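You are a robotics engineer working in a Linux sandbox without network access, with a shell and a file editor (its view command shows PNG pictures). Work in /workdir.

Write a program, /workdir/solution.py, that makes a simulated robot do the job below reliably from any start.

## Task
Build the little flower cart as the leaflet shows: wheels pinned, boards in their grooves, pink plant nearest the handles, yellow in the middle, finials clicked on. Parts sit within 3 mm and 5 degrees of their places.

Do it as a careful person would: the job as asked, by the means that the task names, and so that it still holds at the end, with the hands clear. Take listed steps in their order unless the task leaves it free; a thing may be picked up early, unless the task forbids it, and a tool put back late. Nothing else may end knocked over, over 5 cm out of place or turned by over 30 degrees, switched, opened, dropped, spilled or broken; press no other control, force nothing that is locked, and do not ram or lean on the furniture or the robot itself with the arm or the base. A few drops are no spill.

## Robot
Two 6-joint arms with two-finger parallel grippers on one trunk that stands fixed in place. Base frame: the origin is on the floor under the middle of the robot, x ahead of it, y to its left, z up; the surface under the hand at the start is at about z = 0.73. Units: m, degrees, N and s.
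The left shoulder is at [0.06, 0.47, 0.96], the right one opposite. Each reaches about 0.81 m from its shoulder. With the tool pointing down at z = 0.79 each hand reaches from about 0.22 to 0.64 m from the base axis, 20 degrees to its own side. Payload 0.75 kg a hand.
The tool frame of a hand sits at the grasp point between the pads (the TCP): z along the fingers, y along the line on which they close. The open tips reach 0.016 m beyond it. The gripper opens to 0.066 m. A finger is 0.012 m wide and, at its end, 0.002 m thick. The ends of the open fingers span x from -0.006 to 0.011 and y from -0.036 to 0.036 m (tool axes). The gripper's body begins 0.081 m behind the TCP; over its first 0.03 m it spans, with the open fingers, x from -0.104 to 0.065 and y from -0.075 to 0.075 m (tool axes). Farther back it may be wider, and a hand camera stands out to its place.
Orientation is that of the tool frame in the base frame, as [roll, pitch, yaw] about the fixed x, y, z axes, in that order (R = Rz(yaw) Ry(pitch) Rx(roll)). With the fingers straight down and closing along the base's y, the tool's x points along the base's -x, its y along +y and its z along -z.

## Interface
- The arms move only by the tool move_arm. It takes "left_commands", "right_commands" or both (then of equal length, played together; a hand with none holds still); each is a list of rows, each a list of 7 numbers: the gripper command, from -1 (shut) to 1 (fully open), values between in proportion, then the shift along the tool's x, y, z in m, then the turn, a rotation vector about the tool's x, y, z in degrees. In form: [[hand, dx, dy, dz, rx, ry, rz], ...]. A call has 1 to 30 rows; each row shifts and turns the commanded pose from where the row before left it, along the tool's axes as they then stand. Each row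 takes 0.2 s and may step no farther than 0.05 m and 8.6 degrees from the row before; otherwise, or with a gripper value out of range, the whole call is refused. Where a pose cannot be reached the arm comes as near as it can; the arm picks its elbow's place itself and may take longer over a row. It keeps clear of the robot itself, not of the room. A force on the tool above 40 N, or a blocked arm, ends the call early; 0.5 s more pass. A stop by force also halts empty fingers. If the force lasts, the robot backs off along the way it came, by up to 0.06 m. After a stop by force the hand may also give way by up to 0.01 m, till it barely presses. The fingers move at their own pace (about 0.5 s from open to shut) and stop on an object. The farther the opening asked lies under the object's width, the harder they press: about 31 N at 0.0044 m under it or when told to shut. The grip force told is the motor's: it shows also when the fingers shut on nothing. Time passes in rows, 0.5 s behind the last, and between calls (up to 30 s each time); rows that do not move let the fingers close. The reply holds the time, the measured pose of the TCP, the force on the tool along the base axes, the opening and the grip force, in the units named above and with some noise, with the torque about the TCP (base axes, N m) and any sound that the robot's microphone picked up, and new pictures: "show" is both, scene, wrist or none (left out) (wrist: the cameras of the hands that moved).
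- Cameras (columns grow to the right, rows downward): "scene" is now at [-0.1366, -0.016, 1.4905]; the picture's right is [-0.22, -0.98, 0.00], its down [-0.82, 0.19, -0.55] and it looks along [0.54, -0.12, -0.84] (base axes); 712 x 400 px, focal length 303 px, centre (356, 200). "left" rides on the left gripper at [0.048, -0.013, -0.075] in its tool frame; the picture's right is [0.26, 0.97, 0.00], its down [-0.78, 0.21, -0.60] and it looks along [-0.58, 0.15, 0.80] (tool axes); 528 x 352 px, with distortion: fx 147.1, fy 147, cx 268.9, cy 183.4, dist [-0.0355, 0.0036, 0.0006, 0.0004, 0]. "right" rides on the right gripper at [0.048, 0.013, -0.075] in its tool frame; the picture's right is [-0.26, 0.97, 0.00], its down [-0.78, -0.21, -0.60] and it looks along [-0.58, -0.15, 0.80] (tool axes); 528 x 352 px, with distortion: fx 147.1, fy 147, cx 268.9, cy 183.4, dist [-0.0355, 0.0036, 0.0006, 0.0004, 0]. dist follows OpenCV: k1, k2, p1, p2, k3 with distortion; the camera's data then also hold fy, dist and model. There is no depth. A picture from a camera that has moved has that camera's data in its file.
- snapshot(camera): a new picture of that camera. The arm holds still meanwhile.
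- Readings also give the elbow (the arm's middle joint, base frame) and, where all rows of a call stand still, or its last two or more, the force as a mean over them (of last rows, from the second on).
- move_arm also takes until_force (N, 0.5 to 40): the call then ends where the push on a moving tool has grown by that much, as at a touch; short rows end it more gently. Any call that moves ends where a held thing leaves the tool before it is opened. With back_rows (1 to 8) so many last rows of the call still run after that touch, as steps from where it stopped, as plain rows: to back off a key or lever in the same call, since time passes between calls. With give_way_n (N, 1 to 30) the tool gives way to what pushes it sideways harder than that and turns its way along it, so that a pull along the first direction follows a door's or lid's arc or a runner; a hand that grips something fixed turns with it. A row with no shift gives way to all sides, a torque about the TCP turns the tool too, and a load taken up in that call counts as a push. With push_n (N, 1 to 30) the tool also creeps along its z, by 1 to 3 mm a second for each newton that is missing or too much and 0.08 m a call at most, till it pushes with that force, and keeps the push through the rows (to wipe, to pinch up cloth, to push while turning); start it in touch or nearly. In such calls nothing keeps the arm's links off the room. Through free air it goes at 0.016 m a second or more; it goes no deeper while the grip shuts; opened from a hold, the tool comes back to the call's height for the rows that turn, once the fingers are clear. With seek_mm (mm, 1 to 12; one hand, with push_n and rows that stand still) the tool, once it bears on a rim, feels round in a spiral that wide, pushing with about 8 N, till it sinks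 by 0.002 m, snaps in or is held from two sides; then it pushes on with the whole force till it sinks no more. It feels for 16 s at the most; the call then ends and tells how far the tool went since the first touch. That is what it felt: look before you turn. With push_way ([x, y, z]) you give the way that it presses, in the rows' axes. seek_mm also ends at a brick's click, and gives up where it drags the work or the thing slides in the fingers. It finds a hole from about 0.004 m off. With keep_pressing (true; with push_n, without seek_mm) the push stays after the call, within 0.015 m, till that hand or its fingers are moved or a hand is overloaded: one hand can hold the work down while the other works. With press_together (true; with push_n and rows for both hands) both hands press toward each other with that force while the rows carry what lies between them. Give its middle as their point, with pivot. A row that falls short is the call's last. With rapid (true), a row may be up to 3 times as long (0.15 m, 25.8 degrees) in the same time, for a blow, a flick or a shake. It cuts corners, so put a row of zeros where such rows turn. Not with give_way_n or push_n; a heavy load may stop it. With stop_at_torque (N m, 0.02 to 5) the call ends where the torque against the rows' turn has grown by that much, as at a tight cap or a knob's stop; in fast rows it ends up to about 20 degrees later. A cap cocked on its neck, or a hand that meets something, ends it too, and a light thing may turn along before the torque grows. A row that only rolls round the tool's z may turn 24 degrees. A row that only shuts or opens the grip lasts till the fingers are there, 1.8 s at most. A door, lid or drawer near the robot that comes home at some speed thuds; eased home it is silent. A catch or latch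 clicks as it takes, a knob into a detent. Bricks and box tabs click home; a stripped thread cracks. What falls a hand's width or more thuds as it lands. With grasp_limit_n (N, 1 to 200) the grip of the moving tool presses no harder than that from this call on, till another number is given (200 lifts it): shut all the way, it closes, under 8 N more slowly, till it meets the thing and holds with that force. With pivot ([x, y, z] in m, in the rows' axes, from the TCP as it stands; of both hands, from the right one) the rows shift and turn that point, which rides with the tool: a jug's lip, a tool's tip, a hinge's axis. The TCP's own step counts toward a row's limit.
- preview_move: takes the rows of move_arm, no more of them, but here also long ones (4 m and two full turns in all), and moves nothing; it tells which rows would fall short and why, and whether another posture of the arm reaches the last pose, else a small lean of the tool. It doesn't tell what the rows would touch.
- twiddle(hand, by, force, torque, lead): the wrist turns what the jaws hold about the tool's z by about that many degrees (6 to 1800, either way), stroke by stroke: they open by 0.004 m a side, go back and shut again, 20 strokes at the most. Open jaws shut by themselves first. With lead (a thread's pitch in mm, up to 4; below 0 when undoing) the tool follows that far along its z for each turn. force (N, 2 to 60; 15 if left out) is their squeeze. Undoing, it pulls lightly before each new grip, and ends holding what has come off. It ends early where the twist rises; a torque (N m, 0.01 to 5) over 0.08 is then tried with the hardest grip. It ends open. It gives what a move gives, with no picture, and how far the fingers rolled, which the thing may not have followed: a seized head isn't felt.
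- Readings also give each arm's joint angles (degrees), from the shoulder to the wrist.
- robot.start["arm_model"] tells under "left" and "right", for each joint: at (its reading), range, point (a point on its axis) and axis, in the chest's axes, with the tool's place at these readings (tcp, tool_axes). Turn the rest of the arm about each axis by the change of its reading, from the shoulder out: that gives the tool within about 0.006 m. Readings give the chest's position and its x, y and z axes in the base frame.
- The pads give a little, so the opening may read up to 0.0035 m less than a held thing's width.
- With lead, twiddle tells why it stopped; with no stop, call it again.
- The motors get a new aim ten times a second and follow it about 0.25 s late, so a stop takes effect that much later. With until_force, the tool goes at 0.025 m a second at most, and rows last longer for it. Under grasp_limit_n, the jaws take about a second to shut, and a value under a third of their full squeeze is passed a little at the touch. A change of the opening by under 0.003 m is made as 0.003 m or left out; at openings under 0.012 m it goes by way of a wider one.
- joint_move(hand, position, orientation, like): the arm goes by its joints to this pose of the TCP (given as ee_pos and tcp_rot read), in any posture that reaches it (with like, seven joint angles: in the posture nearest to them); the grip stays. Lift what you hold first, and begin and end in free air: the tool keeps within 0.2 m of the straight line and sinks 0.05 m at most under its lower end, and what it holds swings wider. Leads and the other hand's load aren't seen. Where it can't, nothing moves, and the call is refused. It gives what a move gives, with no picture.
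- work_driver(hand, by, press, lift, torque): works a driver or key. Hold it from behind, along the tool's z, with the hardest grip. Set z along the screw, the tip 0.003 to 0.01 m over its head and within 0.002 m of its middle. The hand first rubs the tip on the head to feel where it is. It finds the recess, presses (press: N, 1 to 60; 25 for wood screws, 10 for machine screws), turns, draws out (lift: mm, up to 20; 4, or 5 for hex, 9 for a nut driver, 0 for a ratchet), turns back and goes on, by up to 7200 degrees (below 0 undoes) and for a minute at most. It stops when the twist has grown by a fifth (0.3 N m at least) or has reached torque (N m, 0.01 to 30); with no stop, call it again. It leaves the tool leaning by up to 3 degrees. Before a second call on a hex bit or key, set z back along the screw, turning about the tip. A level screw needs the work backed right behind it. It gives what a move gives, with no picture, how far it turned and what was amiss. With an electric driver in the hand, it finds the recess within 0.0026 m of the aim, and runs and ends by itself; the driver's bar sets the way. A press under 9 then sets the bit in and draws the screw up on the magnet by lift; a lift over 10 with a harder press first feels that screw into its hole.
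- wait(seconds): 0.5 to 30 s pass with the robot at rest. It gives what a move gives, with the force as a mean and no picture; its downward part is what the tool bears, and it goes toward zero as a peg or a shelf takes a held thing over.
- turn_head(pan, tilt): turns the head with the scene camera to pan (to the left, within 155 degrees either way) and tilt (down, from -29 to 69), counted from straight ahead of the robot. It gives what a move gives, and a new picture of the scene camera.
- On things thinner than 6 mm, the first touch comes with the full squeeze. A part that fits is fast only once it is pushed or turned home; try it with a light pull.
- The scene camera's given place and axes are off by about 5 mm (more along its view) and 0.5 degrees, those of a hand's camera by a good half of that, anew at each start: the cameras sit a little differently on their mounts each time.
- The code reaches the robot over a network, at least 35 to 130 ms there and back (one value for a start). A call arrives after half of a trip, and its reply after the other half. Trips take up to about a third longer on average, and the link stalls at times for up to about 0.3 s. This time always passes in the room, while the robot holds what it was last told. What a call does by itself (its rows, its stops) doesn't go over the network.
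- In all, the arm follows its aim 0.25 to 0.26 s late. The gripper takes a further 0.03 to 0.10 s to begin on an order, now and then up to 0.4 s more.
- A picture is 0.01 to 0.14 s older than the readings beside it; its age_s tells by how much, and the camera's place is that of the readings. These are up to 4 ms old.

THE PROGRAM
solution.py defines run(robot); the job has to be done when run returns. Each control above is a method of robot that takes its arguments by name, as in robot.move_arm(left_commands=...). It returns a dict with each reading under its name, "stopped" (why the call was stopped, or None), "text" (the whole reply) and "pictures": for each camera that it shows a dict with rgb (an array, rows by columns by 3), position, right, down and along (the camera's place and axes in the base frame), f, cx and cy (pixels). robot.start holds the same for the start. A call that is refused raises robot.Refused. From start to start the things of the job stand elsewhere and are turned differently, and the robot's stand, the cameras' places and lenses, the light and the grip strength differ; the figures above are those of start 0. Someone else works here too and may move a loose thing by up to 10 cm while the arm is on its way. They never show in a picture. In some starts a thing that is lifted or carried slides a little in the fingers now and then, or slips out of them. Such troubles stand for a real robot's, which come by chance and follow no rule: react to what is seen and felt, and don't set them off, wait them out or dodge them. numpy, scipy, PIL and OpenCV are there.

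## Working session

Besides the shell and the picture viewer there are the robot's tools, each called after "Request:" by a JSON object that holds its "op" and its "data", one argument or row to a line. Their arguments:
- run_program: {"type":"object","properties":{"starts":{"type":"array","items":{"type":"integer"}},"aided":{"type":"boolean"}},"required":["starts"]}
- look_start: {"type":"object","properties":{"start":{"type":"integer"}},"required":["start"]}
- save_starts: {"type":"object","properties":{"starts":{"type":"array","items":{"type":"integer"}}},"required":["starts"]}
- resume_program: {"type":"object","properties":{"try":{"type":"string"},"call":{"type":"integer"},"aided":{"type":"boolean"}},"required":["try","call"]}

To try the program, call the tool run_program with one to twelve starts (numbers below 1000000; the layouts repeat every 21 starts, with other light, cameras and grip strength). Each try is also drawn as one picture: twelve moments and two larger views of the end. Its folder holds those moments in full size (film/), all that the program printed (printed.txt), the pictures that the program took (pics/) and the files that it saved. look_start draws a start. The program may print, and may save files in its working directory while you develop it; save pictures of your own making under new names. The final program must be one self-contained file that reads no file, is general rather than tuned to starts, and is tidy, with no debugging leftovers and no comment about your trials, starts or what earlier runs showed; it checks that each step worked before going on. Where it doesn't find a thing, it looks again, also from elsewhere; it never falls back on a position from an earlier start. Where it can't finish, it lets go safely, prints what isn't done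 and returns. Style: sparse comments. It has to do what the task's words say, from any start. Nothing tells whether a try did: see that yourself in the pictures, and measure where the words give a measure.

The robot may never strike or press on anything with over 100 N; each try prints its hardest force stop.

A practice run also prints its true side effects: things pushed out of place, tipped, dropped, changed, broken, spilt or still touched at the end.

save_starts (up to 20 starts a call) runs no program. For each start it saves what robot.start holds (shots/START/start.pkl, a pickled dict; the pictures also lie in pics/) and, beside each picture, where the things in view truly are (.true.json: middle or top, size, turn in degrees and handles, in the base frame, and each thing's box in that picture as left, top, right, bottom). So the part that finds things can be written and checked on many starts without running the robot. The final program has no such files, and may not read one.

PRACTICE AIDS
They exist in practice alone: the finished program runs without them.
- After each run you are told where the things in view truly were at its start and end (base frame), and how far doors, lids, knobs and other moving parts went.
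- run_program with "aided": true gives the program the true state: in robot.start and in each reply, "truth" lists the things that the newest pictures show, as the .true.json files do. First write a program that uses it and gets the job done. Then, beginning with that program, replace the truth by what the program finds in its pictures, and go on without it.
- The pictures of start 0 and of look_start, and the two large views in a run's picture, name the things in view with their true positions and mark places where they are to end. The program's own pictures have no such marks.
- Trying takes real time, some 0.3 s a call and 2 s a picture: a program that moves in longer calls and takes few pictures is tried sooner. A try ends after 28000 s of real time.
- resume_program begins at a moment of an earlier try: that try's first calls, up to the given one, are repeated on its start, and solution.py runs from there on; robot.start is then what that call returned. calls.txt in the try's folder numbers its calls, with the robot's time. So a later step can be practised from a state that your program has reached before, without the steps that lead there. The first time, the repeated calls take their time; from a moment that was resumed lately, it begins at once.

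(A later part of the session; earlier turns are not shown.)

```bash
cd /workdir && ls && cat dev/65_fit.py
```

```text
dev
dev_backup_029
dev_backup_031
dev_backup_034
dev_backup_036
dev_backup_039
dev_backup_040
dev_backup_044
dev_backup_047
dev_backup_048
layouts.txt
o0528.jpg
o0532.jpg
o0546.jpg
o0555.jpg
o0560.jpg
o0564.jpg
o1334.jpg
o1367.jpg
o1390.jpg
o1396.jpg
o1402.jpg
pics
runs
shots
solution.py
solution_run040.py
solution_run044.py
solution_run048.py
start0


# ---------------------------------------------------------------- putting a part into its place

class Fitting:
    """Brings the part that an arm holds into its slot. Places are told as shifts of the part's tips from home."""

    def __init__(self, job, arm, slot, spin):
        self.job, self.arm, self.slot, self.part, self.cart = job, arm, slot, arm.load, job.cart
        self.base = job.canopy if slot.name == 'finial' else job.cart
        self.home = slot.T @ spin
        if self.base is not job.cart:
            self.home = pose((np.sign(self.base.T[0, 0] * slot.T[0, 3]) * 0.109, 0, 0.061), self.base.T[:3, :3].T) @ spin
        self.out, self.tips, self.cameras = slot.out, put(self.home, self.part.kind.tips), [arm]
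        self.shifts = self.locate()

    def locate(self):
        return put(inv(self.base.pose()) @ self.part.pose(), self.part.kind.tips) - self.tips

    def across(self, shifts):
        return np.linalg.norm(shifts - (shifts @ self.out)[..., None] * self.out, axis=-1)

    def tool(self, shifts):
        shifts, span, middle = np.broadcast_to(shifts, self.tips.shape), self.tips[-1] - self.tips[0], self.tips.mean(0)
        d = np.r_[shifts.mean(0), cross(span, shifts[-1] - shifts[0]) / max(span @ span, 1e-9)]
        return self.base.pose() @ nudged(pose(middle), d) @ pose(-middle) @ self.home @ inv(self.part.T)

    def doubt(self):
        T, spread, out = self.part.pose(), self.part.doubt(self.base), self.base.pose()[:3, :3] @ self.out
        tips = [(np.eye(3) - 0.6 * np.outer(out, out)) @ carried(T, pose(p))[:3] for p in put(T, self.part.kind.tips)]
        return np.sqrt(np.mean([np.trace(M @ spread @ M.T) for M in tips]))

    def watch(self):
        """Brings the free hand to where its camera tells most."""
        job, arm, other = self.job, self.arm, self.job.other(self.arm)
        tools = [self.tool(self.out * h) for h in (self.slot.depth, 0)] + [self.tool(0) @ pose((0, 0, -arm.grasp.back))]
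        moving = [body for T in tools for body in arm.bodies(T)]
        target = put(self.base.pose(), self.tips.mean(0) + self.out * (self.slot.depth + 0.008))
        views = job.views(other, target, 0.1, 0.3, Room(other, more=moving), lambda ways: -2 * ways[:, 2])
        rated = [(job.foresee(other, q, (self.base, self.part), self.doubt) / 0.0001 + cost / 6, i)
                 for i, (cost, q) in enumerate(views)]
        for rating, i in sorted(rated):
            helps = rating - views[i][0] / 6 < 0.85 * self.doubt() / 0.0001
            way = helps and job.route(other, views[i][1], moving, 60)
            if way:
                other.follow(way)
                self.cameras.append(other)
                return

    def measure(self, touched=False):
        """Looks at the part and the cart. A touch may have shifted or tipped the cart and turned the part in the fingers."""
        self.arm.check_hold()
        self.cart.loosen(sigmas((2.5, 2.5, 0.5), (1.5, 0.7, 1.2)) if touched else ON_TABLE / 20)
        if touched:
            self.part.loosen(sigmas((0.5, 0.05, 0.5), (0.5, 2, 0.5)), PAD)
        seen, group = False, self.job.group(self.cart)
        for arm in self.cameras:
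            sight = self.job.sight(arm)
            seen |= bool(sight.fit(*group, doubting=[self.cart]))
            sight.fit(self.part, doubting=[self.part])
        self.shifts = self.locate()
        if touched:
            self.cart.level()
        if not seen and self.height() > self.slot.drop:
            self.cart.inspected = False
            raise Trouble('the cart is not where it was')

    def gates(self):
        """For each stage of the way in: the tips' shifts at the first touch, and the tips that touch."""
        mouth = np.tile(self.out * self.slot.depth, (len(self.tips), 1))
        if 'board' not in self.slot.name:
            return [(mouth, np.ones(len(mouth), bool))]
        along, lead = unit(self.tips[1] - self.tips[0]), 0.008 * self.out
        return [(mouth + 0.001 * along + [0 * lead, lead], np.array([True, False])),
                (mouth - 0.0004 * along - [lead, 0 * lead], np.array([False, True]))]

    def entries(self, mouth, leading):
        """Taps the leading tips at the opening, farther and farther off the aim; yields whenever they go in."""
        arm, slot = self.arm, self.slot
        for attempt in range(24):
            aside = rz(137.5 * attempt)[:2, 0] * slot.play * 0.6 * np.sqrt(attempt % 12)
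            goal = mouth + np.outer(leading, frame(self.out)[:, :2] @ aside)
            arm.glide(self.tool(goal + self.out * 0.004))
            if attempt % 4 == 3:
                self.part.unsettle()
            self.measure()
            for again in range(6):
                for height in (0.004, 0.0027, 0.0014)[again == 0:]:
                    arm.glide(self.tool(goal + self.out * height))
                if self.across(self.locate() - goal)[leading].max() < max(slot.play / 2.5, 0.0003) * (1 + again / 4):
                    break
            for height in (-0.001, -0.004):
                arm.glide(self.tool(goal + self.out * height), free=False)
            self.measure(True)
            beyond = (self.shifts - mouth)[leading]
            if (beyond @ self.out).max() < -0.002 and self.across(beyond).max() < 0.004:
                yield
                self.part.unsettle()
        self.part.awry = True
        raise Trouble(f'the {slot.name} does not go in')

    def height(self):
        return (self.shifts @ self.out).max()

    def push_home(self):
        """Whether the part goes all the way in, or so far that it drops home when let go."""
        wheel, heights = self.slot.name == 'wheel', [np.inf, np.inf, self.height()]
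        while heights[-1] > self.slot.slack:
            if len(heights) > 10 or heights[-3] - heights[-1] < 0.001 and not wheel:
                return heights[-1] < self.slot.drop
            self.arm.glide(self.tool(self.out * max(heights[-1] - 0.022, -0.0007 if wheel else 0.0004)), 0.005, False)
            self.measure(True)
            heights.append(self.height())
        return True

    def seat(self):
        """Takes the part to be in its slot: a wheel stays where it is on the axle, the others drop home."""
        axial = (self.shifts @ self.out).mean() if self.slot.name == 'wheel' else 0
        self.part.set(self.base, shifted(self.home, self.out * axial), sigmas(0.6, min(0.003 / self.part.shape.radius ** 2, 2)))
        return self.part.T

    def proud(self):
        return (self.locate() @ self.out).max() > self.slot.slack + 0.0009

    def release(self):
        job, part, slot, seated = self.job, self.part, self.slot, self.seat()
        slot.part, part.last_seen = part, part.middle()
        job.let_go(self.arm)
        self.cart.loosen(ON_TABLE / 5)
        evidence = sum(job.look(arm, part).presence(part) for arm in self.cameras)
        job.park(job.other(self.arm))
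        if (evidence < 0.15 or self.proud()) and not job.sits(part, self.base, seated):
            raise Trouble(f'the {slot.name} has not stayed in its place')
        if self.proud() and slot.redone < 2:
            slot.part, slot.redone = None, slot.redone + 1
            raise Trouble(f'the {slot.name} is not home')

    def run(self):
        self.part.loosen(sigmas((1, 0.05, 1), (0.3, 3, 0.3)), PAD)
        self.cart.loosen(ON_TABLE / 5)
        for rider in self.job.group(self.cart)[1:]:
            rider.loosen(sigmas(0.3, 0.2))
        self.job.look(self.arm, self.part)
        if self.doubt() > self.slot.play / 2.5:
            self.watch()
        self.measure()
        try:
            *first, last = (self.entries(*gate) for gate in self.gates())
            for entries in first:
                next(entries)
            if not any(self.push_home() for _ in itertools.islice(last, 4)):
                self.part.awry = True
                raise Trouble(f'the {self.slot.name} sticks')
        except Trouble:
            with contextlib.suppress(Trouble):
                if self.arm.load:
                    self.arm.check_hold()
                    self.arm.glide(self.tool(self.out * (self.slot.depth + self.slot.clear)), 0.005, False)
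            if not self.arm.load and self.height() < self.slot.depth:
                self.seat()
            raise
        self.release()
```

```bash
cd /workdir && cat dev/70_job.py
```

```text
# ---------------------------------------------------------------- the job

HANDED = ('wheel', 'side board', 'tail board', 'pole', 'canopy')  # passed from hand to hand if they lie the wrong way


class Job(Eyes):
    def __init__(self, robot):
        super().__init__(robot)
        self.station, self.attempt, self.tugged = None, None, np.zeros(3)
        self.clicked = self.checked = False

    def source(self, part):
        if part.held():
            return InHand(part.parent)
        out = EZ * 0.02
        if part.parent in self.racks:
            out[2] += part.parent.shape.high[2] + TABLE - put(part.pose(), part.shape.hull)[:, 2].min()
        elif part.parent:
            slot = min((s for s in self.slots if s.name == part.name),
                       key=lambda s: np.linalg.norm(self.slot_site(part, s).T - part.pose(), axis=0)[3])
            out = self.slot_site(part, slot).out
        return Site(part, part.pose(), out, True)

    def zone(self, T):
        """The room that the cart and the work on it take up."""
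        return Shape([box(UNKNOWN, (-168, 128), (-62, 62), (0, 100)), box(UNKNOWN, (-10, 90), (-130, 130), (0, 100))]), T

    def reserved(self):
        return [self.zone(self.cart.pose())] if self.cart.found() else []

    @staticmethod
    def spots(part, bodies, count):
        """Bare places on the table that are easy to reach, with their costs."""
        points = np.c_[lattice(np.arange(24, 58, 2), np.arange(-40, 50, 2)) / 100, np.full(17 * 45, TABLE + 0.01)]
        room = np.min([shape.distance(put(inv(T), points)) for shape, T in bodies], 0) - min(part.shape.radius, 0.06)
        handy = (0.33, 0.25), (0.33, -0.25), (0.22, 0)
        cost = np.min([(np.linalg.norm(points[:, :2] - spot, axis=1) / 0.12) ** 2 for spot in handy], 0)
        cost += (np.minimum(room - 0.04, 0) / 0.02) ** 2
        cost[room < 0.005] = np.inf
        if part.held():
            cost[np.linalg.norm(points - part.parent.shoulder, axis=1) > 0.7] = np.inf
        spots = []
        while len(spots) < count and cost.min() < np.inf:
            spots.append((cost.min(), points[cost.argmin()] * (1, 1, 0)))
            cost[np.linalg.norm(points - points[cost.argmin()], axis=1) < 0.07] = np.inf
        return spots

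    def resting_sites(self, part, rests, keep_free, count):
        """Poses for a part on the table, as (cost, site to put it, site to take it again)."""
        def clear(points):
            return gaps(bodies, np.r_[points, points * (1, 1, 0) + EZ * TABLE], 0).min() > 0.012

        bodies, outline = Room(self.arms[0], [part], keep_free, True).bodies, skin(part.shape, 0.02, 0)[:, :3]
        return [(cost + rest.cost, Site(part, T, EZ * 0.025), Site(part, T, EZ * 0.02, True))
                for cost, spot in self.spots(part, bodies, count) for rest in rests if rest.cost < FALLEN
                for T in pose(spot) @ rest.poses(part.shape, 20) if part.shape.radius < 0.06 or clear(put(T, outline))]

    def slot_site(self, part, slot):
        cart = self.cart.pose()
        return Site(part, cart @ slot.T, cart[:3, :3] @ slot.out * (slot.depth + slot.clear), slot=slot)

    @staticmethod
    def heed(sight):
        if sight.moved:
            raise Trouble(f'the {sight.moved[0].name} is not where it was')

    def grip(self, move):
        """Closes the fingers on a part; returns the pose of the tool that was aimed at."""
        arm, part, grasp = move.arm, move.part, move.grasp
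        base = part.parent if isinstance(part.parent, Part) else part

        def aim(back):
            return part.pose() @ move.turns[0] @ grasp.T @ pose((0, 0, -back))

        self.attempt = part, aim(0)[:3, :3]
        if not part.held():
            self.park(self.other(arm))
        arm.jaws(grasp.opening)
        self.go(arm, arm.reach(aim(grasp.back)))
        for back in (grasp.back - 0.02, 0):
            base.loosen(ON_TABLE / 8)
            sight = self.look(arm, part)
            if sight.presence(part) < (-0.1 if any(t.rides_on(base) for t in sight.found) else 0.4):
                part.inspected = base.inspected = False
                raise Trouble(f'the {part.name} is not where it was')
            self.heed(sight)
            if Room(arm, [part], (), True).clearance([arm.postures(aim(0))], PALM_BEADS) < -0.008:
                raise Trouble(f'the hand has no room at the {part.name}')
            arm.glide(aim(back))
        arm.grasp = grasp
        arm.jaws(grasp.width - 0.002 if part in self.racks else 0)
        if not max(grasp.width - SQUEEZE, SHUT) < arm.gap < grasp.width + 0.003 + abs(grasp.skew) * 0.0003:
            self.let_go(arm)
            part.inspected = False
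            raise Trouble(f'missed the {part.name}')
        return aim(0)

    def take(self, move):
        arm, part, holder, aim = move.arm, move.part, move.part.parent, self.grip(move)
        d = offset(pose(PAD), inv(arm.pose()) @ aim @ pose(PAD)) * (1, 0, 1, 0, 1, 0)
        part.set(arm, nudged(pose(PAD), d) @ pose(-PAD) @ inv(move.grasp.held), sigmas((1, 0.3, 0.8), (1.5, 3, 1.5)), PAD)
        arm.load, arm.mishaps, part.awry = part, 0, False
        arm.servo.weigh(0.2 + 10 * part.shape.radius)
        for slot in self.slots:
            slot.part = None if slot.part is part else slot.part
        if holder in self.arms:
            self.let_go(holder)
            self.park(holder)
        elif holder:
            holder.loosen(ON_TABLE / 5)
        arm.glide(shifted(arm.pose(), move.source.out), 0.008, holder is None)

    def let_go(self, arm):
        arm.load = None
        arm.servo.weigh(0.02)
        arm.jaws(arm.grasp.opening)
        arm.glide(arm.pose() @ pose((0, 0, -arm.grasp.back)))

    def set_down(self, arm, goal):
        part = arm.load
        sight = self.look(arm, part)
        if part is not self.cart and not part.awry:
            self.heed(sight)
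        for height in (*np.arange(0.022, 0.009, -0.003)[:5 * part.awry], 0.007, 0.004, 0.0015, -0.001):
            tool = shifted(goal, EZ * height) @ inv(part.T)
            arm.glide(tool, 0.008, height > 0.005 and not part.awry)
            if arm.miss(tool, PAD)[2] < -0.002:
                break
        part.set(None, shifted(goal, (part.pose() - goal)[:3, 3] * (1, 1, 0)), ON_TABLE / 3)
        self.let_go(arm)
        self.look(arm, part)
        if part.awry:
            part.lose()

    def carry(self, move):
        if move.arm.load is None:
            self.take(move)
        goal = move.target.T @ move.turns[1]
        self.go(move.arm, move.arm.reach(shifted(goal, move.target.out) @ inv(move.part.T)))
        return goal

    def best(self, routes):
        moves = cheapest(self.arms, routes)
        if moves is None:
            raise Trouble(f'no hand can get at the {routes[0][1][0][0].part.name}' if routes else 'the table is full')
        return moves[0]

    def set_aside(self, part, keep_free):
        """Puts a part down on a bare spot: as it can lie or, if the hold on it does not allow that, as it hangs."""
        def routes(rests):
            return [(cost, [(source, site)]) for cost, site, _ in self.resting_sites(part, rests, keep_free, 10)]

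        self.inspect(part)
        source, rests = self.source(part), part.kind.rests
        if part.held() and not cheapest(self.arms, routes(rests)):
            part.awry, rests = True, [Rest(ry(tilt) @ part.T[:3, :3], 360) for tilt in (180, 150, 210, 138, 222)]
        move = self.best(routes(rests))
        self.set_down(move.arm, self.carry(move))

    def cart_ways(self, station):
        """Ways for the chassis to the station, turning either way round, early, late or all along."""
        T = self.cart.pose()
        d, turning = offset(T, station)[:3], wrap(heading(station[:3, 0]) - heading(T[:3, 0]))
        for by, early in itertools.product((turning, turning - 360 * np.sign(turning)), (1, 0.3, 3)):
            if abs(by) < 215:
                steps = np.linspace(0, 1, 3 + int(abs(by) / 7 + np.linalg.norm(d) * 40))
                yield abs(by) * DEG + (early != 1) / 4, [pose(T[:3, 3] + d * k ** early, rz(by * k) @ T[:3, :3]) for k in steps]

    def large(self, besides):
        things = [t for t in self.world.solids() if t.shape.radius > 0.09 and t.parent is None and t is not besides]
        return [(t.shape, t.pose()) for t in things] + [(shape, pose()) for shape in self.world.strangers]

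    def in_the_way(self, keep_free):
        return [part for part in self.loose() if part.found() and part.shape.radius < 0.09
                and gaps(keep_free, part.middle()[None], part.shape.radius)[0] < 0.005]

    def choose_station(self):
        """The way, past the racks and the canopy, to where both hands can work on the cart."""
        fixed = self.large(self.cart)
        outline, zone, best = skin(CHASSIS, 0.03, 0)[:, :3], skin(self.zone(None)[0], 0.03, 0)[:, :3], (np.inf, None)
        xs, ys, yaws = (0.35, 0.365, 0.38), (0, -0.01, 0.01, -0.02, 0.02, -0.04), (-90, -80, -100, -70, -110)
        for x, y, yaw in itertools.product(xs, ys, yaws):
            T = pose((x, y, TABLE), rz(yaw))
            for cost, way in self.cart_ways(T):
                cost += ((x - 0.35) / 0.02) ** 2 + (y / 0.025) ** 2 + ((yaw + 90) / 12) ** 2
                if cost < best[0]:
                    points = np.concatenate([put(U, outline) for U in way[1:]] + [put(T, zone)])
                    cost += (max(0.012 - gaps(fixed, points, 0).min(), 0) / 0.004) ** 2
                    best = min(best, (cost, way), key=lambda option: option[0])
        return best[1]

    def bring_cart(self):
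        """Sets aside what stands in the way and shifts the chassis, just above the table, to where it is built."""
        self.overview()
        self.inspect(self.cart)
        way = self.choose_station()
        keep_free = [(CHASSIS, T) for T in way] + [self.zone(way[-1])]
        for part in self.in_the_way(keep_free):
            self.set_aside(part, keep_free)
        turning = sum(abs(offset(A, B)[5]) for A, B in zip(way, way[1:]))
        for leg in np.array_split(np.array(way[1:]), 1 + int(turning / DEG / 105)):
            lift = EZ * 0.005
            move = self.best([(0, [(Site(self.cart, self.cart.pose(), lift, True), Site(self.cart, leg[-1], lift))])])
            self.take(move)
            for T in leg:
                move.arm.glide(shifted(T, lift) @ inv(self.cart.T), 0.02)
            self.set_down(move.arm, leg[-1])
        self.station = way[-1]

    def routes(self, parts, slot):
        """The ways to the slot: straight there, or with a new hold after a stop on the table or in the other pin hole."""
        routes, holes = [], [s for s in self.slots if s is not slot and s.name == slot.name == 'linch pin' and not s.filled()]
        for part in parts:
            source, target = self.source(part), self.slot_site(part, slot)
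            routes.append((0, [(source, target)]))
            if part.name not in HANDED:
                stops = self.resting_sites(part, part.kind.rests, self.reserved(), 8)
                routes += [(4 + cost, [(source, down), (up, target)]) for cost, down, up in stops]
                for hole in (self.slot_site(part, s) for s in holes):
                    routes.append((8, [(source, hole), (hole, target)]))
                    routes += [(12 + cost, [(source, down), (up, hole), (hole, target)]) for cost, down, up in stops]
        return routes

    def hand_over(self, part, slot):
        """Picks up a part that lies the wrong way and holds it out to the other hand; returns that hand's move."""
        if not part.held():
            source = self.source(part)
            self.take(self.best([(0, [(source, source)])]))
        giver, target, routes = part.parent, self.slot_site(part, slot), []
        for bearing, tilt, roll in itertools.product((60, 90, 120), (35, 50, 65), range(0, 360, 30)):
            tool = pose((0.38, 0, 1.02), rz(-bearing * np.sign(giver.shoulder[1])) @ ry(180 - tilt) @ rz(roll))
            if giver.strain(tool) < 10:
                routes.append((giver.strain(tool), [(Site(part, tool @ part.T, EZ * 0.005, True, giver=giver), target)]))
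        move = self.best(routes)
        self.park(move.arm)
        self.go(giver, giver.reach(move.source.T @ inv(part.T)))
        part.unsettle()
        self.look(giver, part)
        return move

    def drag(self, part, goal):
        """The ways to drag a large thing: held itself, or towed by a pole that stands in it if it will follow in line."""
        by, handles = offset(part.T, goal)[:3], [(0, part)]
        for pole in self.parts:
            if pole.parent is part and pole.name == 'pole':
                line = unit(offset(part.T, pole.pose())[:3])
                handles += [(6, pole)] * bool(by @ line > 0 and np.linalg.norm(cross(by, line)) < 0.018)
        return [(cost, [(Site(handle, handle.pose(), DRAGGED, True), Site(handle, shifted(handle.pose(), by), DRAGGED, True))])
                for cost, handle in handles]

    def crowding(self, part, goal, sparing):
        """The room that a large thing sweeps on its way to a goal, and the small things in it."""
        swept = [(part.shape, T) for T in np.linspace(part.T, goal, 4)[1:]]
        return swept, [other for other in self.in_the_way(swept) if other is not sparing]

    def tug(self, part, goal, sparing=None):
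        """Drags a large thing over the table."""
        swept, others = self.crowding(part, goal, sparing)
        for other in others:
            self.set_aside(other, swept + self.reserved())
        by, move = offset(part.pose(), goal)[:3], self.best(self.drag(part, goal))
        self.grip(move)
        before = part.T
        move.arm.glide(shifted(move.arm.pose(), by + DRAGGED), 0.008, False)
        part.set(None, shifted(before, by), ON_TABLE / 2)
        self.let_go(move.arm)
        self.look(move.arm, part)
        if part in self.racks:
            self.tugged = self.tugged + offset(before, part.T)[:3]

    def tugs(self, part, sparing):
        """The places that a large thing can be dragged to, with their costs."""
        around = self.large(part) + self.reserved() * (part is not self.cart)
        around += [(sparing.shape, sparing.pose())] * (sparing.parent is None and sparing is not part)
        outline = skin(part.shape, 0.01, 0)[:, :3]
        least = min(gaps(around, put(part.T, outline), 0).min(), 0.004)
        for R in ROUND[::3]:
            for length in (0.025, 0.05, 0.075, 0.1):
                goal = shifted(part.T, R[:, 0] * length)
                if gaps(around, put(goal, outline), 0).min() < least:
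                    break
                yield 0.5 + 4 * (part is self.cart) + length / 0.04 + 1.5 * len(self.crowding(part, goal, sparing)[1]), goal

    def access(self, part, other=None, T=None):
        """How hard a part is to get at, or would be with another thing at T."""
        other = other or self.head
        kept, other.T = other.T, T
        source = self.source(part)
        moves = cheapest(self.arms, [(0, [(source, source)])], 10 + 2 * part.kind.costs.max())
        other.T = kept
        return moves[0].cost if moves else 99

    def clear_way(self, part):
        """Helps the hands get at a part: sets aside a small thing, or drags a large one. Returns whether it did."""
        options, rack = [(self.access(part) - 4.5, None)], self.racks[0]
        if options[0][0] < 1:
            return False
        keep_free = self.reserved() + [(Shape([Ball(UNKNOWN, (0, 0, 0), 120)]), pose(part.middle()))]
        on_top = part.parent is None and put(part.T, part.shape.hull)[:, 2].min() > TABLE + 0.012
        for other in self.parts + [rack]:
            if not other.found() or np.linalg.norm(other.middle() - part.middle()) > other.shape.radius + 0.12:
                continue
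            if other is not part and other.shape.radius < 0.06 and other.parent in (None, rack):
                options.append((self.access(part, other), functools.partial(self.set_aside, other, keep_free)))
            elif other in (rack, self.canopy, self.cart) and other.parent is None and not on_top:
                for cost, goal in sorted(self.tugs(other, part), key=lambda tug: tug[0]):
                    bound = min(option[0] for option in options)
                    cost += self.access(part, other, goal) if cost < bound else 0
                    if cost < bound and cheapest(self.arms, self.drag(other, goal)):
                        options.append((cost, functools.partial(self.tug, other, goal, part)))
        action = min(options, key=lambda option: option[0])[1]
        if action:
            action()
            part.inspected &= not part.awry
        return bool(action)

    def put_rack_back(self):
        self.inspect(self.racks[0])
        self.tug(self.racks[0], shifted(self.racks[0].T, -self.tugged))
        self.checked = False

    def fill(self, slot):
        self.glance()
        self.inspect(self.cart)
        slot.part, self.clicked = None, False
        for _ in range(8):
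            fixed = [s.part for s in self.slots if s.filled() and (s is not self.slots[3] or slot is not self.slots[2])]
            parts = [p for p in self.parts if p.name == slot.name and p not in fixed]
            parts = [p for p in parts if p.held()] or [p for p in parts if p.rides_on(self.cart)] or parts
            for part in parts:
                self.inspect(part)
            part = parts[0]
            if not part.held():
                part = min(parts, key=self.access)
                if self.clear_way(part):
                    continue
            moves = cheapest(self.arms, self.routes(parts, slot))
            if not moves and part.name not in HANDED:
                self.set_aside(part, self.reserved())
                continue
            move = moves[0] if moves else self.hand_over(part, slot)
            goal = self.carry(move)
            if move.target.slot:
                return Fitting(self, move.arm, move.target.slot, move.turns[1]).run()
            self.set_down(move.arm, goal)
        raise Trouble(f'no good hold on the {slot.name}')

    def straddle(self, arm, finial):
        """Sets the slightly parted fingertips on a finial, with the bulk of the hand turned away from the other one."""
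        def tool(R, height):
            return pose(finial.pose()[:3, 3] + EZ * (0.0095 + height), R) @ pose(-PAD)

        outward = unit(finial.pose()[:2, 3] - self.canopy.pose()[:2, 3])
        R = min((R @ ry(180) for R in ROUND), key=lambda R: arm.strain(tool(R, 0.03)) + 3 * max(R[:2, 0] @ outward, 0))
        arm.jaws(0.013)
        self.go(arm, arm.reach(tool(R, 0.03)))
        for height in (0.01, 0.002):
            self.cart.loosen(ON_TABLE / 10)
            sight = self.look(arm, finial)
            if self.canopy not in sight.found or finial not in sight.found and sight.presence(finial) < 0:
                raise Trouble('a finial is not where it was')
            arm.glide(tool(R, height))
        return arm.reach(tool(R, 0))

    def click_finials(self):
        """Presses the finials till they snap. The rear one is held down meanwhile, or the cart would tip."""
        slots = self.slots[-2:]
        arms = sorted(self.arms, key=lambda arm: np.linalg.norm(slots[0].part.middle() - arm.shoulder))
        postures = [self.straddle(arm, slot.part) for arm, slot in zip(arms, slots)]
        for arm, posture, slot in zip(arms, postures, slots):
            snaps = self.world.snaps
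            for newtons in range(3, 30, 3):
                if slot is slots[1] and 0.7 * newtons > holding:
                    holding += 3
                    arms[0].press(postures[0], holding)
                arm.press(posture, newtons)
                arm.call('wait', seconds=0.5)
                if self.world.snaps > snaps:
                    break
            if slot is slots[0]:
                holding = newtons
        for arm, posture in zip(arms[::-1], postures[::-1]):
            with contextlib.suppress(Halted):
                arm.press(posture, 0)
            with contextlib.suppress(Halted):
                arm.jaws(0.03)
            arm.glide(shifted(arm.tool(posture), EZ * 0.03), free=False)
        if self.world.snaps < len(slots):
            raise Trouble('a finial has not clicked')
        self.clicked = True

    def check(self):
        """Looks at the finished cart from both sides; a part that is plainly missing is fitted anew.

        The plants are in the shade by now, and were seen in place before.
        """
        evidence = np.zeros(len(self.slots))
        for side in self.cart.pose()[:3, 1] * [[1], [-1]]:
            sight = self.peer(put(self.cart.pose(), (0.02, 0, 0.08)), near=0.2, side=1.2 * side)
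            if not sight or not any(part.rides_on(self.cart) for part in sight.found):
                self.cart.inspected = False
                raise Trouble('the cart is not where it was')
            evidence += [sight.presence(slot.part) for slot in self.slots]
        for slot in itertools.compress(self.slots, evidence < -0.2):
            if 'plant' not in slot.name and not self.sits(slot.part, slot.part.parent, slot.part.T, -0.3):
                raise Trouble(f'a {slot.name} has come off')
        self.park_both()
        self.checked = True

    def astray(self):
        """Whether the cart has to be brought to its station, and can still be held by its tray."""
        if self.station is None or not self.cart.found():
            return True
        off = offset(self.station, self.cart.pose())
        return (np.linalg.norm(off[:2]) > 0.03 or abs(off[5]) > 15 * DEG) and not self.slots[7].filled()

    def undone(self):
        """What is left to do, in order, as (words, action)."""
        if not self.surveyed:
            yield 'finding the parts', self.survey
        if self.astray():
            yield 'bringing the chassis within reach', self.bring_cart
        for slot in self.slots:
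            if not slot.filled():
                yield f'fitting a {slot.name}', functools.partial(self.fill, slot)
        if not self.clicked:
            yield 'clicking the finials on', self.click_finials
        if np.linalg.norm(self.tugged) > 0.03:
            yield 'putting the wheel rack back', self.put_rack_back
        if not self.checked:
            yield 'the last check', self.check

    def recover(self):
        """Takes the hands away from the work and finds out how things stand."""
        for arm in self.arms:
            arm.call('wait', seconds=1)
            with contextlib.suppress(Trouble):
                if arm.load:
                    arm.check_hold()
            if arm.load is self.cart:
                T = self.cart.pose()
                self.set_down(arm, pose((*T[:2, 3], TABLE), rz(heading(T[:3, 0]))))
            if arm.pose()[2, 3] < TABLE + 0.27 and Room(arm).clearance([arm.posture()], arm.beads()) < 0.004:
                with contextlib.suppress(Trouble):
                    arm.glide(shifted(arm.pose(), EZ * 0.03) if arm.load else arm.pose() @ pose((0, 0, -0.03)), free=False)
        for arm in self.arms:
            arm.mishaps += 1
            if arm.load and (arm.load.awry or arm.mishaps > 2):
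                arm.load.awry = True
                arm.load.set(arm, inv(arm.grasp.held), sigmas(1, 1), PAD)
                self.park(self.other(arm))
                self.set_aside(arm.load, self.reserved())
        for part in self.loose():
            part.inspected &= part.shape.radius > 0.03
        self.overview()
        wanted = [slot.name for slot in self.slots if not slot.filled() and not self.astray()][:1]
        for arm in self.arms:
            if arm.load and arm.load.name not in wanted:
                self.set_aside(arm.load, self.reserved())

    def build(self):
        failures, told, troubled = collections.Counter(), set(), False
        while max(failures.values(), default=0) < 12:
            words, action = next(self.undone(), ('', None))
            if action is None:
                return
            try:
                self.attempt = None
                (self.recover if troubled and self.surveyed else action)()
                troubled = False
            except Exception as trouble:
                if str(trouble) not in told:
                    print(f'Trouble with {words}: {trouble}')
                told.add(str(trouble))
                if self.attempt:
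                    self.attempt[0].shunned.append(self.attempt[1])
                failures[words], troubled = failures[words] + (4 if isinstance(trouble, Missing) else 1), True

    def give_up(self):
        """Sets down what the hands hold and takes them away."""
        for arm in self.arms:
                if arm.load:
                    self.set_aside(arm.load, [])
                self.park(arm)


def run(robot):
    job = Job(robot)
    job.build()
    left = [words for words, _ in job.undone()]
    if left:
        job.give_up()
    print('Not done: ' + ', '.join(left) if left else 'The flower cart is built.')
```

```bash
cd /workdir && cat dev/40_world.py && cat /tmp/t8.py && cat dev/ed.py
```

```text
# ---------------------------------------------------------------- what is known of the places (a Kalman filter)

def sigmas(mm, deg):
    """Six standard deviations from one or three for the shift and one or three for the turn."""
    return np.r_[np.broadcast_to(mm, 3) * MM, np.broadcast_to(deg, 3) * DEG]


def carried(A, B):
    """How a nudge of pose A shows in a pose B that rides on it."""
    M = np.eye(6)
    M[:3, 3:] = -skew(B[:3, 3] - A[:3, 3])
    return M


def both(R):
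    return np.kron(np.eye(2), R[:3, :3])


class World:
    SIZE = 6 * 40

    def __init__(self):
        self.P, self.used, self.things, self.arms = np.zeros((self.SIZE, self.SIZE)), 0, [], []
        self.strangers, self.snaps, self.berth = [], 0, 0.015

    def allot(self, sigma):
        k = slice(self.used, self.used + 6)
        self.used += 6
        self.reset(k, np.diag(sigma ** 2))
        return k

    def reset(self, k, spread):
        self.P[k], self.P[:, k] = 0, 0
        self.P[k, k] = spread

    def correct(self, J, noise, y, after):
        """Takes in that J @ state, blurred by noise, turned out as y with covariance `after`."""
        S = J @ self.P @ J.T + noise + 1e-12 * np.eye(len(y))
        K = np.linalg.solve(S, J @ self.P).T
        self.P -= K @ (S - after) @ K.T
        self.P = (self.P + self.P.T) / 2
        for node in self.arms + self.things:
            node.amend(K @ y)

    def solids(self):
        return [t for t in self.things if t.shape and t.found()]

    def bodies(self, without=()):
        return [(t.shape, t.pose()) for t in self.solids() if t not in without] + self.links()

    def links(self, without=None):
        return [body for arm in self.arms if arm is not without for body in arm.links(arm.posture())]


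class Thing:
    """Something whose pose T on its parent (or in the room) is estimated; T is None while it is not found."""

    def __init__(self, world, name, shape=None, parent=None, T=None, sigma=np.zeros(6)):
        self.world, self.name, self.shape, self.parent, self.T = world, name, shape, parent, T
        self.k, self.gain = world.allot(sigma), 1.0
        world.things.append(self)

    def pose(self):
        return self.parent.pose() @ self.T if self.parent else self.T

    def found(self):
        return self.T is not None and (not isinstance(self.parent, Thing) or self.parent.found())

    def jacobian(self):
        J, A = np.zeros((6, World.SIZE)), np.eye(4)
        if self.parent:
            A = self.parent.pose()
            J = carried(A, A @ self.T) @ self.parent.jacobian()
        J[:, self.k] += both(A)
        return J

    def amend(self, d):
        if self.T is not None:
            self.T = nudged(self.T, d[self.k])

    def set(self, parent, T, sigma, about=None):
        self.parent, self.T = parent, T
        self.world.reset(self.k, 0)
        self.loosen(sigma, about)

    def loosen(self, sigma, about=None):
        """Adds doubt, in the parent's axes; the turns are about its own origin or another point."""
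        M = np.eye(6) if about is None else carried(pose(about), self.T)
        self.world.P[self.k, self.k] += M @ np.diag(sigma ** 2) @ M.T

    def distance(self, point):
        return self.shape.distance(put(inv(self.pose()), point[None]))[0]

    def rides_on(self, other):
        return self is other or self.parent is other or isinstance(self.parent, Thing) and self.parent.rides_on(other)

    def doubt(self, other):
        """Covariance of this pose as seen from another thing, in the room's axes."""
        J = self.jacobian() - carried(other.pose(), self.pose()) @ other.jacobian()
        return J @ self.world.P @ J.T
exec(open('/workdir/dev/t50.py').read())
import io
run,ck,slotno,seq=eval(sys.argv[1])
job=checkpoint(ck,5); arm=job.arms[1]; left=job.arms[0]
slot=job.slots[slotno]
pin=[p for p in job.parts if p.name=='linch pin' and p is not job.slots[2].part][0] if slotno==3 else job.slots[2].part
slot.part=None
for p in job.loose():
    if p.shape.radius<0.09 and p is not pin: p.lose()
def setgap(a,gap):
    a.gap=gap
    for sg,f in zip((-1,1),a.fingers): f.T=pose((0,sg*gap/2,0))
def sight(a=None):
    n=queue.pop(0); v=pic(run,n); assert a.side in v.path; a.stands_at(v.told@inv(a.mount))
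    s=Sight(job.world,a.camera,v); flush(); s.lines=[]; s.Es=[]; s.n=n; CUR['sight']=s; SPY.n=n; return s
job.sight=sight
pin.lose(); setgap(arm,0.0105); setgap(left,0.066)
job.cart.loosen(ON_TABLE)
queue=[seq[0]]; job.look(arm); queue=[seq[0]]; job.look(arm)
v=pic(run,seq[3]); T=arm.tool(solve(arm.shoulder,v.told@inv(arm.mount))+arm.offsets)
want=job.cart.pose()@shifted(slot.T,slot.out*(slot.depth+0.004))
def err(g):
    U=T@inv(g.held); return np.linalg.norm(U[:3,3]-want[:3,3])/MM+angle(U[:3,2],EZ)/2
G=sorted(range(len(pin.kind.grasps)),key=lambda g:err(pin.kind.grasps[g])); print([(g,round(err(pin.kind.grasps[g]),1)) for g in G[:4]])
arm.grasp=pin.kind.grasps[G[0]]; arm.load=pin
pin.set(arm,inv(arm.grasp.held),sigmas((1,0.3,0.8),(1.5,3,1.5)),PAD)
U=inv(job.cart.pose())@T@pin.T; spin=pose(R=rz(heading(U[:3,0])))
f=Fitting(job,arm,slot,spin); queue=list(seq)
pin.loosen(sigmas((1,0.05,1),(0.3,3,0.3)),PAD); job.cart.loosen(ON_TABLE/5)
job.look(arm,pin); f.cameras.append(left); k=0
while queue:
    for n in queue[:2]:
        v=pic(run,n); a=job.arms['right' in v.path]; a.stands_at(v.told@inv(a.mount))
    f.measure(k>=2); k+=1; print('   in hand',np.round(offset(inv(arm.grasp.held),pin.T)/sigmas(1,1),1),'cart',show(job.cart.T))
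def sub(f,a,b,n=1):
    f=f if '/' in f else __import__('glob').glob(f'/workdir/dev/{f}*.py')[0]
    s=open(f).read(); assert a in s,(f,a); assert n==0 or s.count(a)==1,(f,a,s.count(a)); open(f,'w').write(s.replace(a,b))
def cut(f,a,b,new):
    """replace from the start of a up to (not including) b"""
    f=f if '/' in f else __import__('glob').glob(f'/workdir/dev/{f}*.py')[0]
    s=open(f).read(); assert s.count(a)==1,(f,a,s.count(a)); i=s.index(a); j=s.index(b,i+1) if b else len(s); open(f,'w').write(s[:i]+new+s[j:])
```

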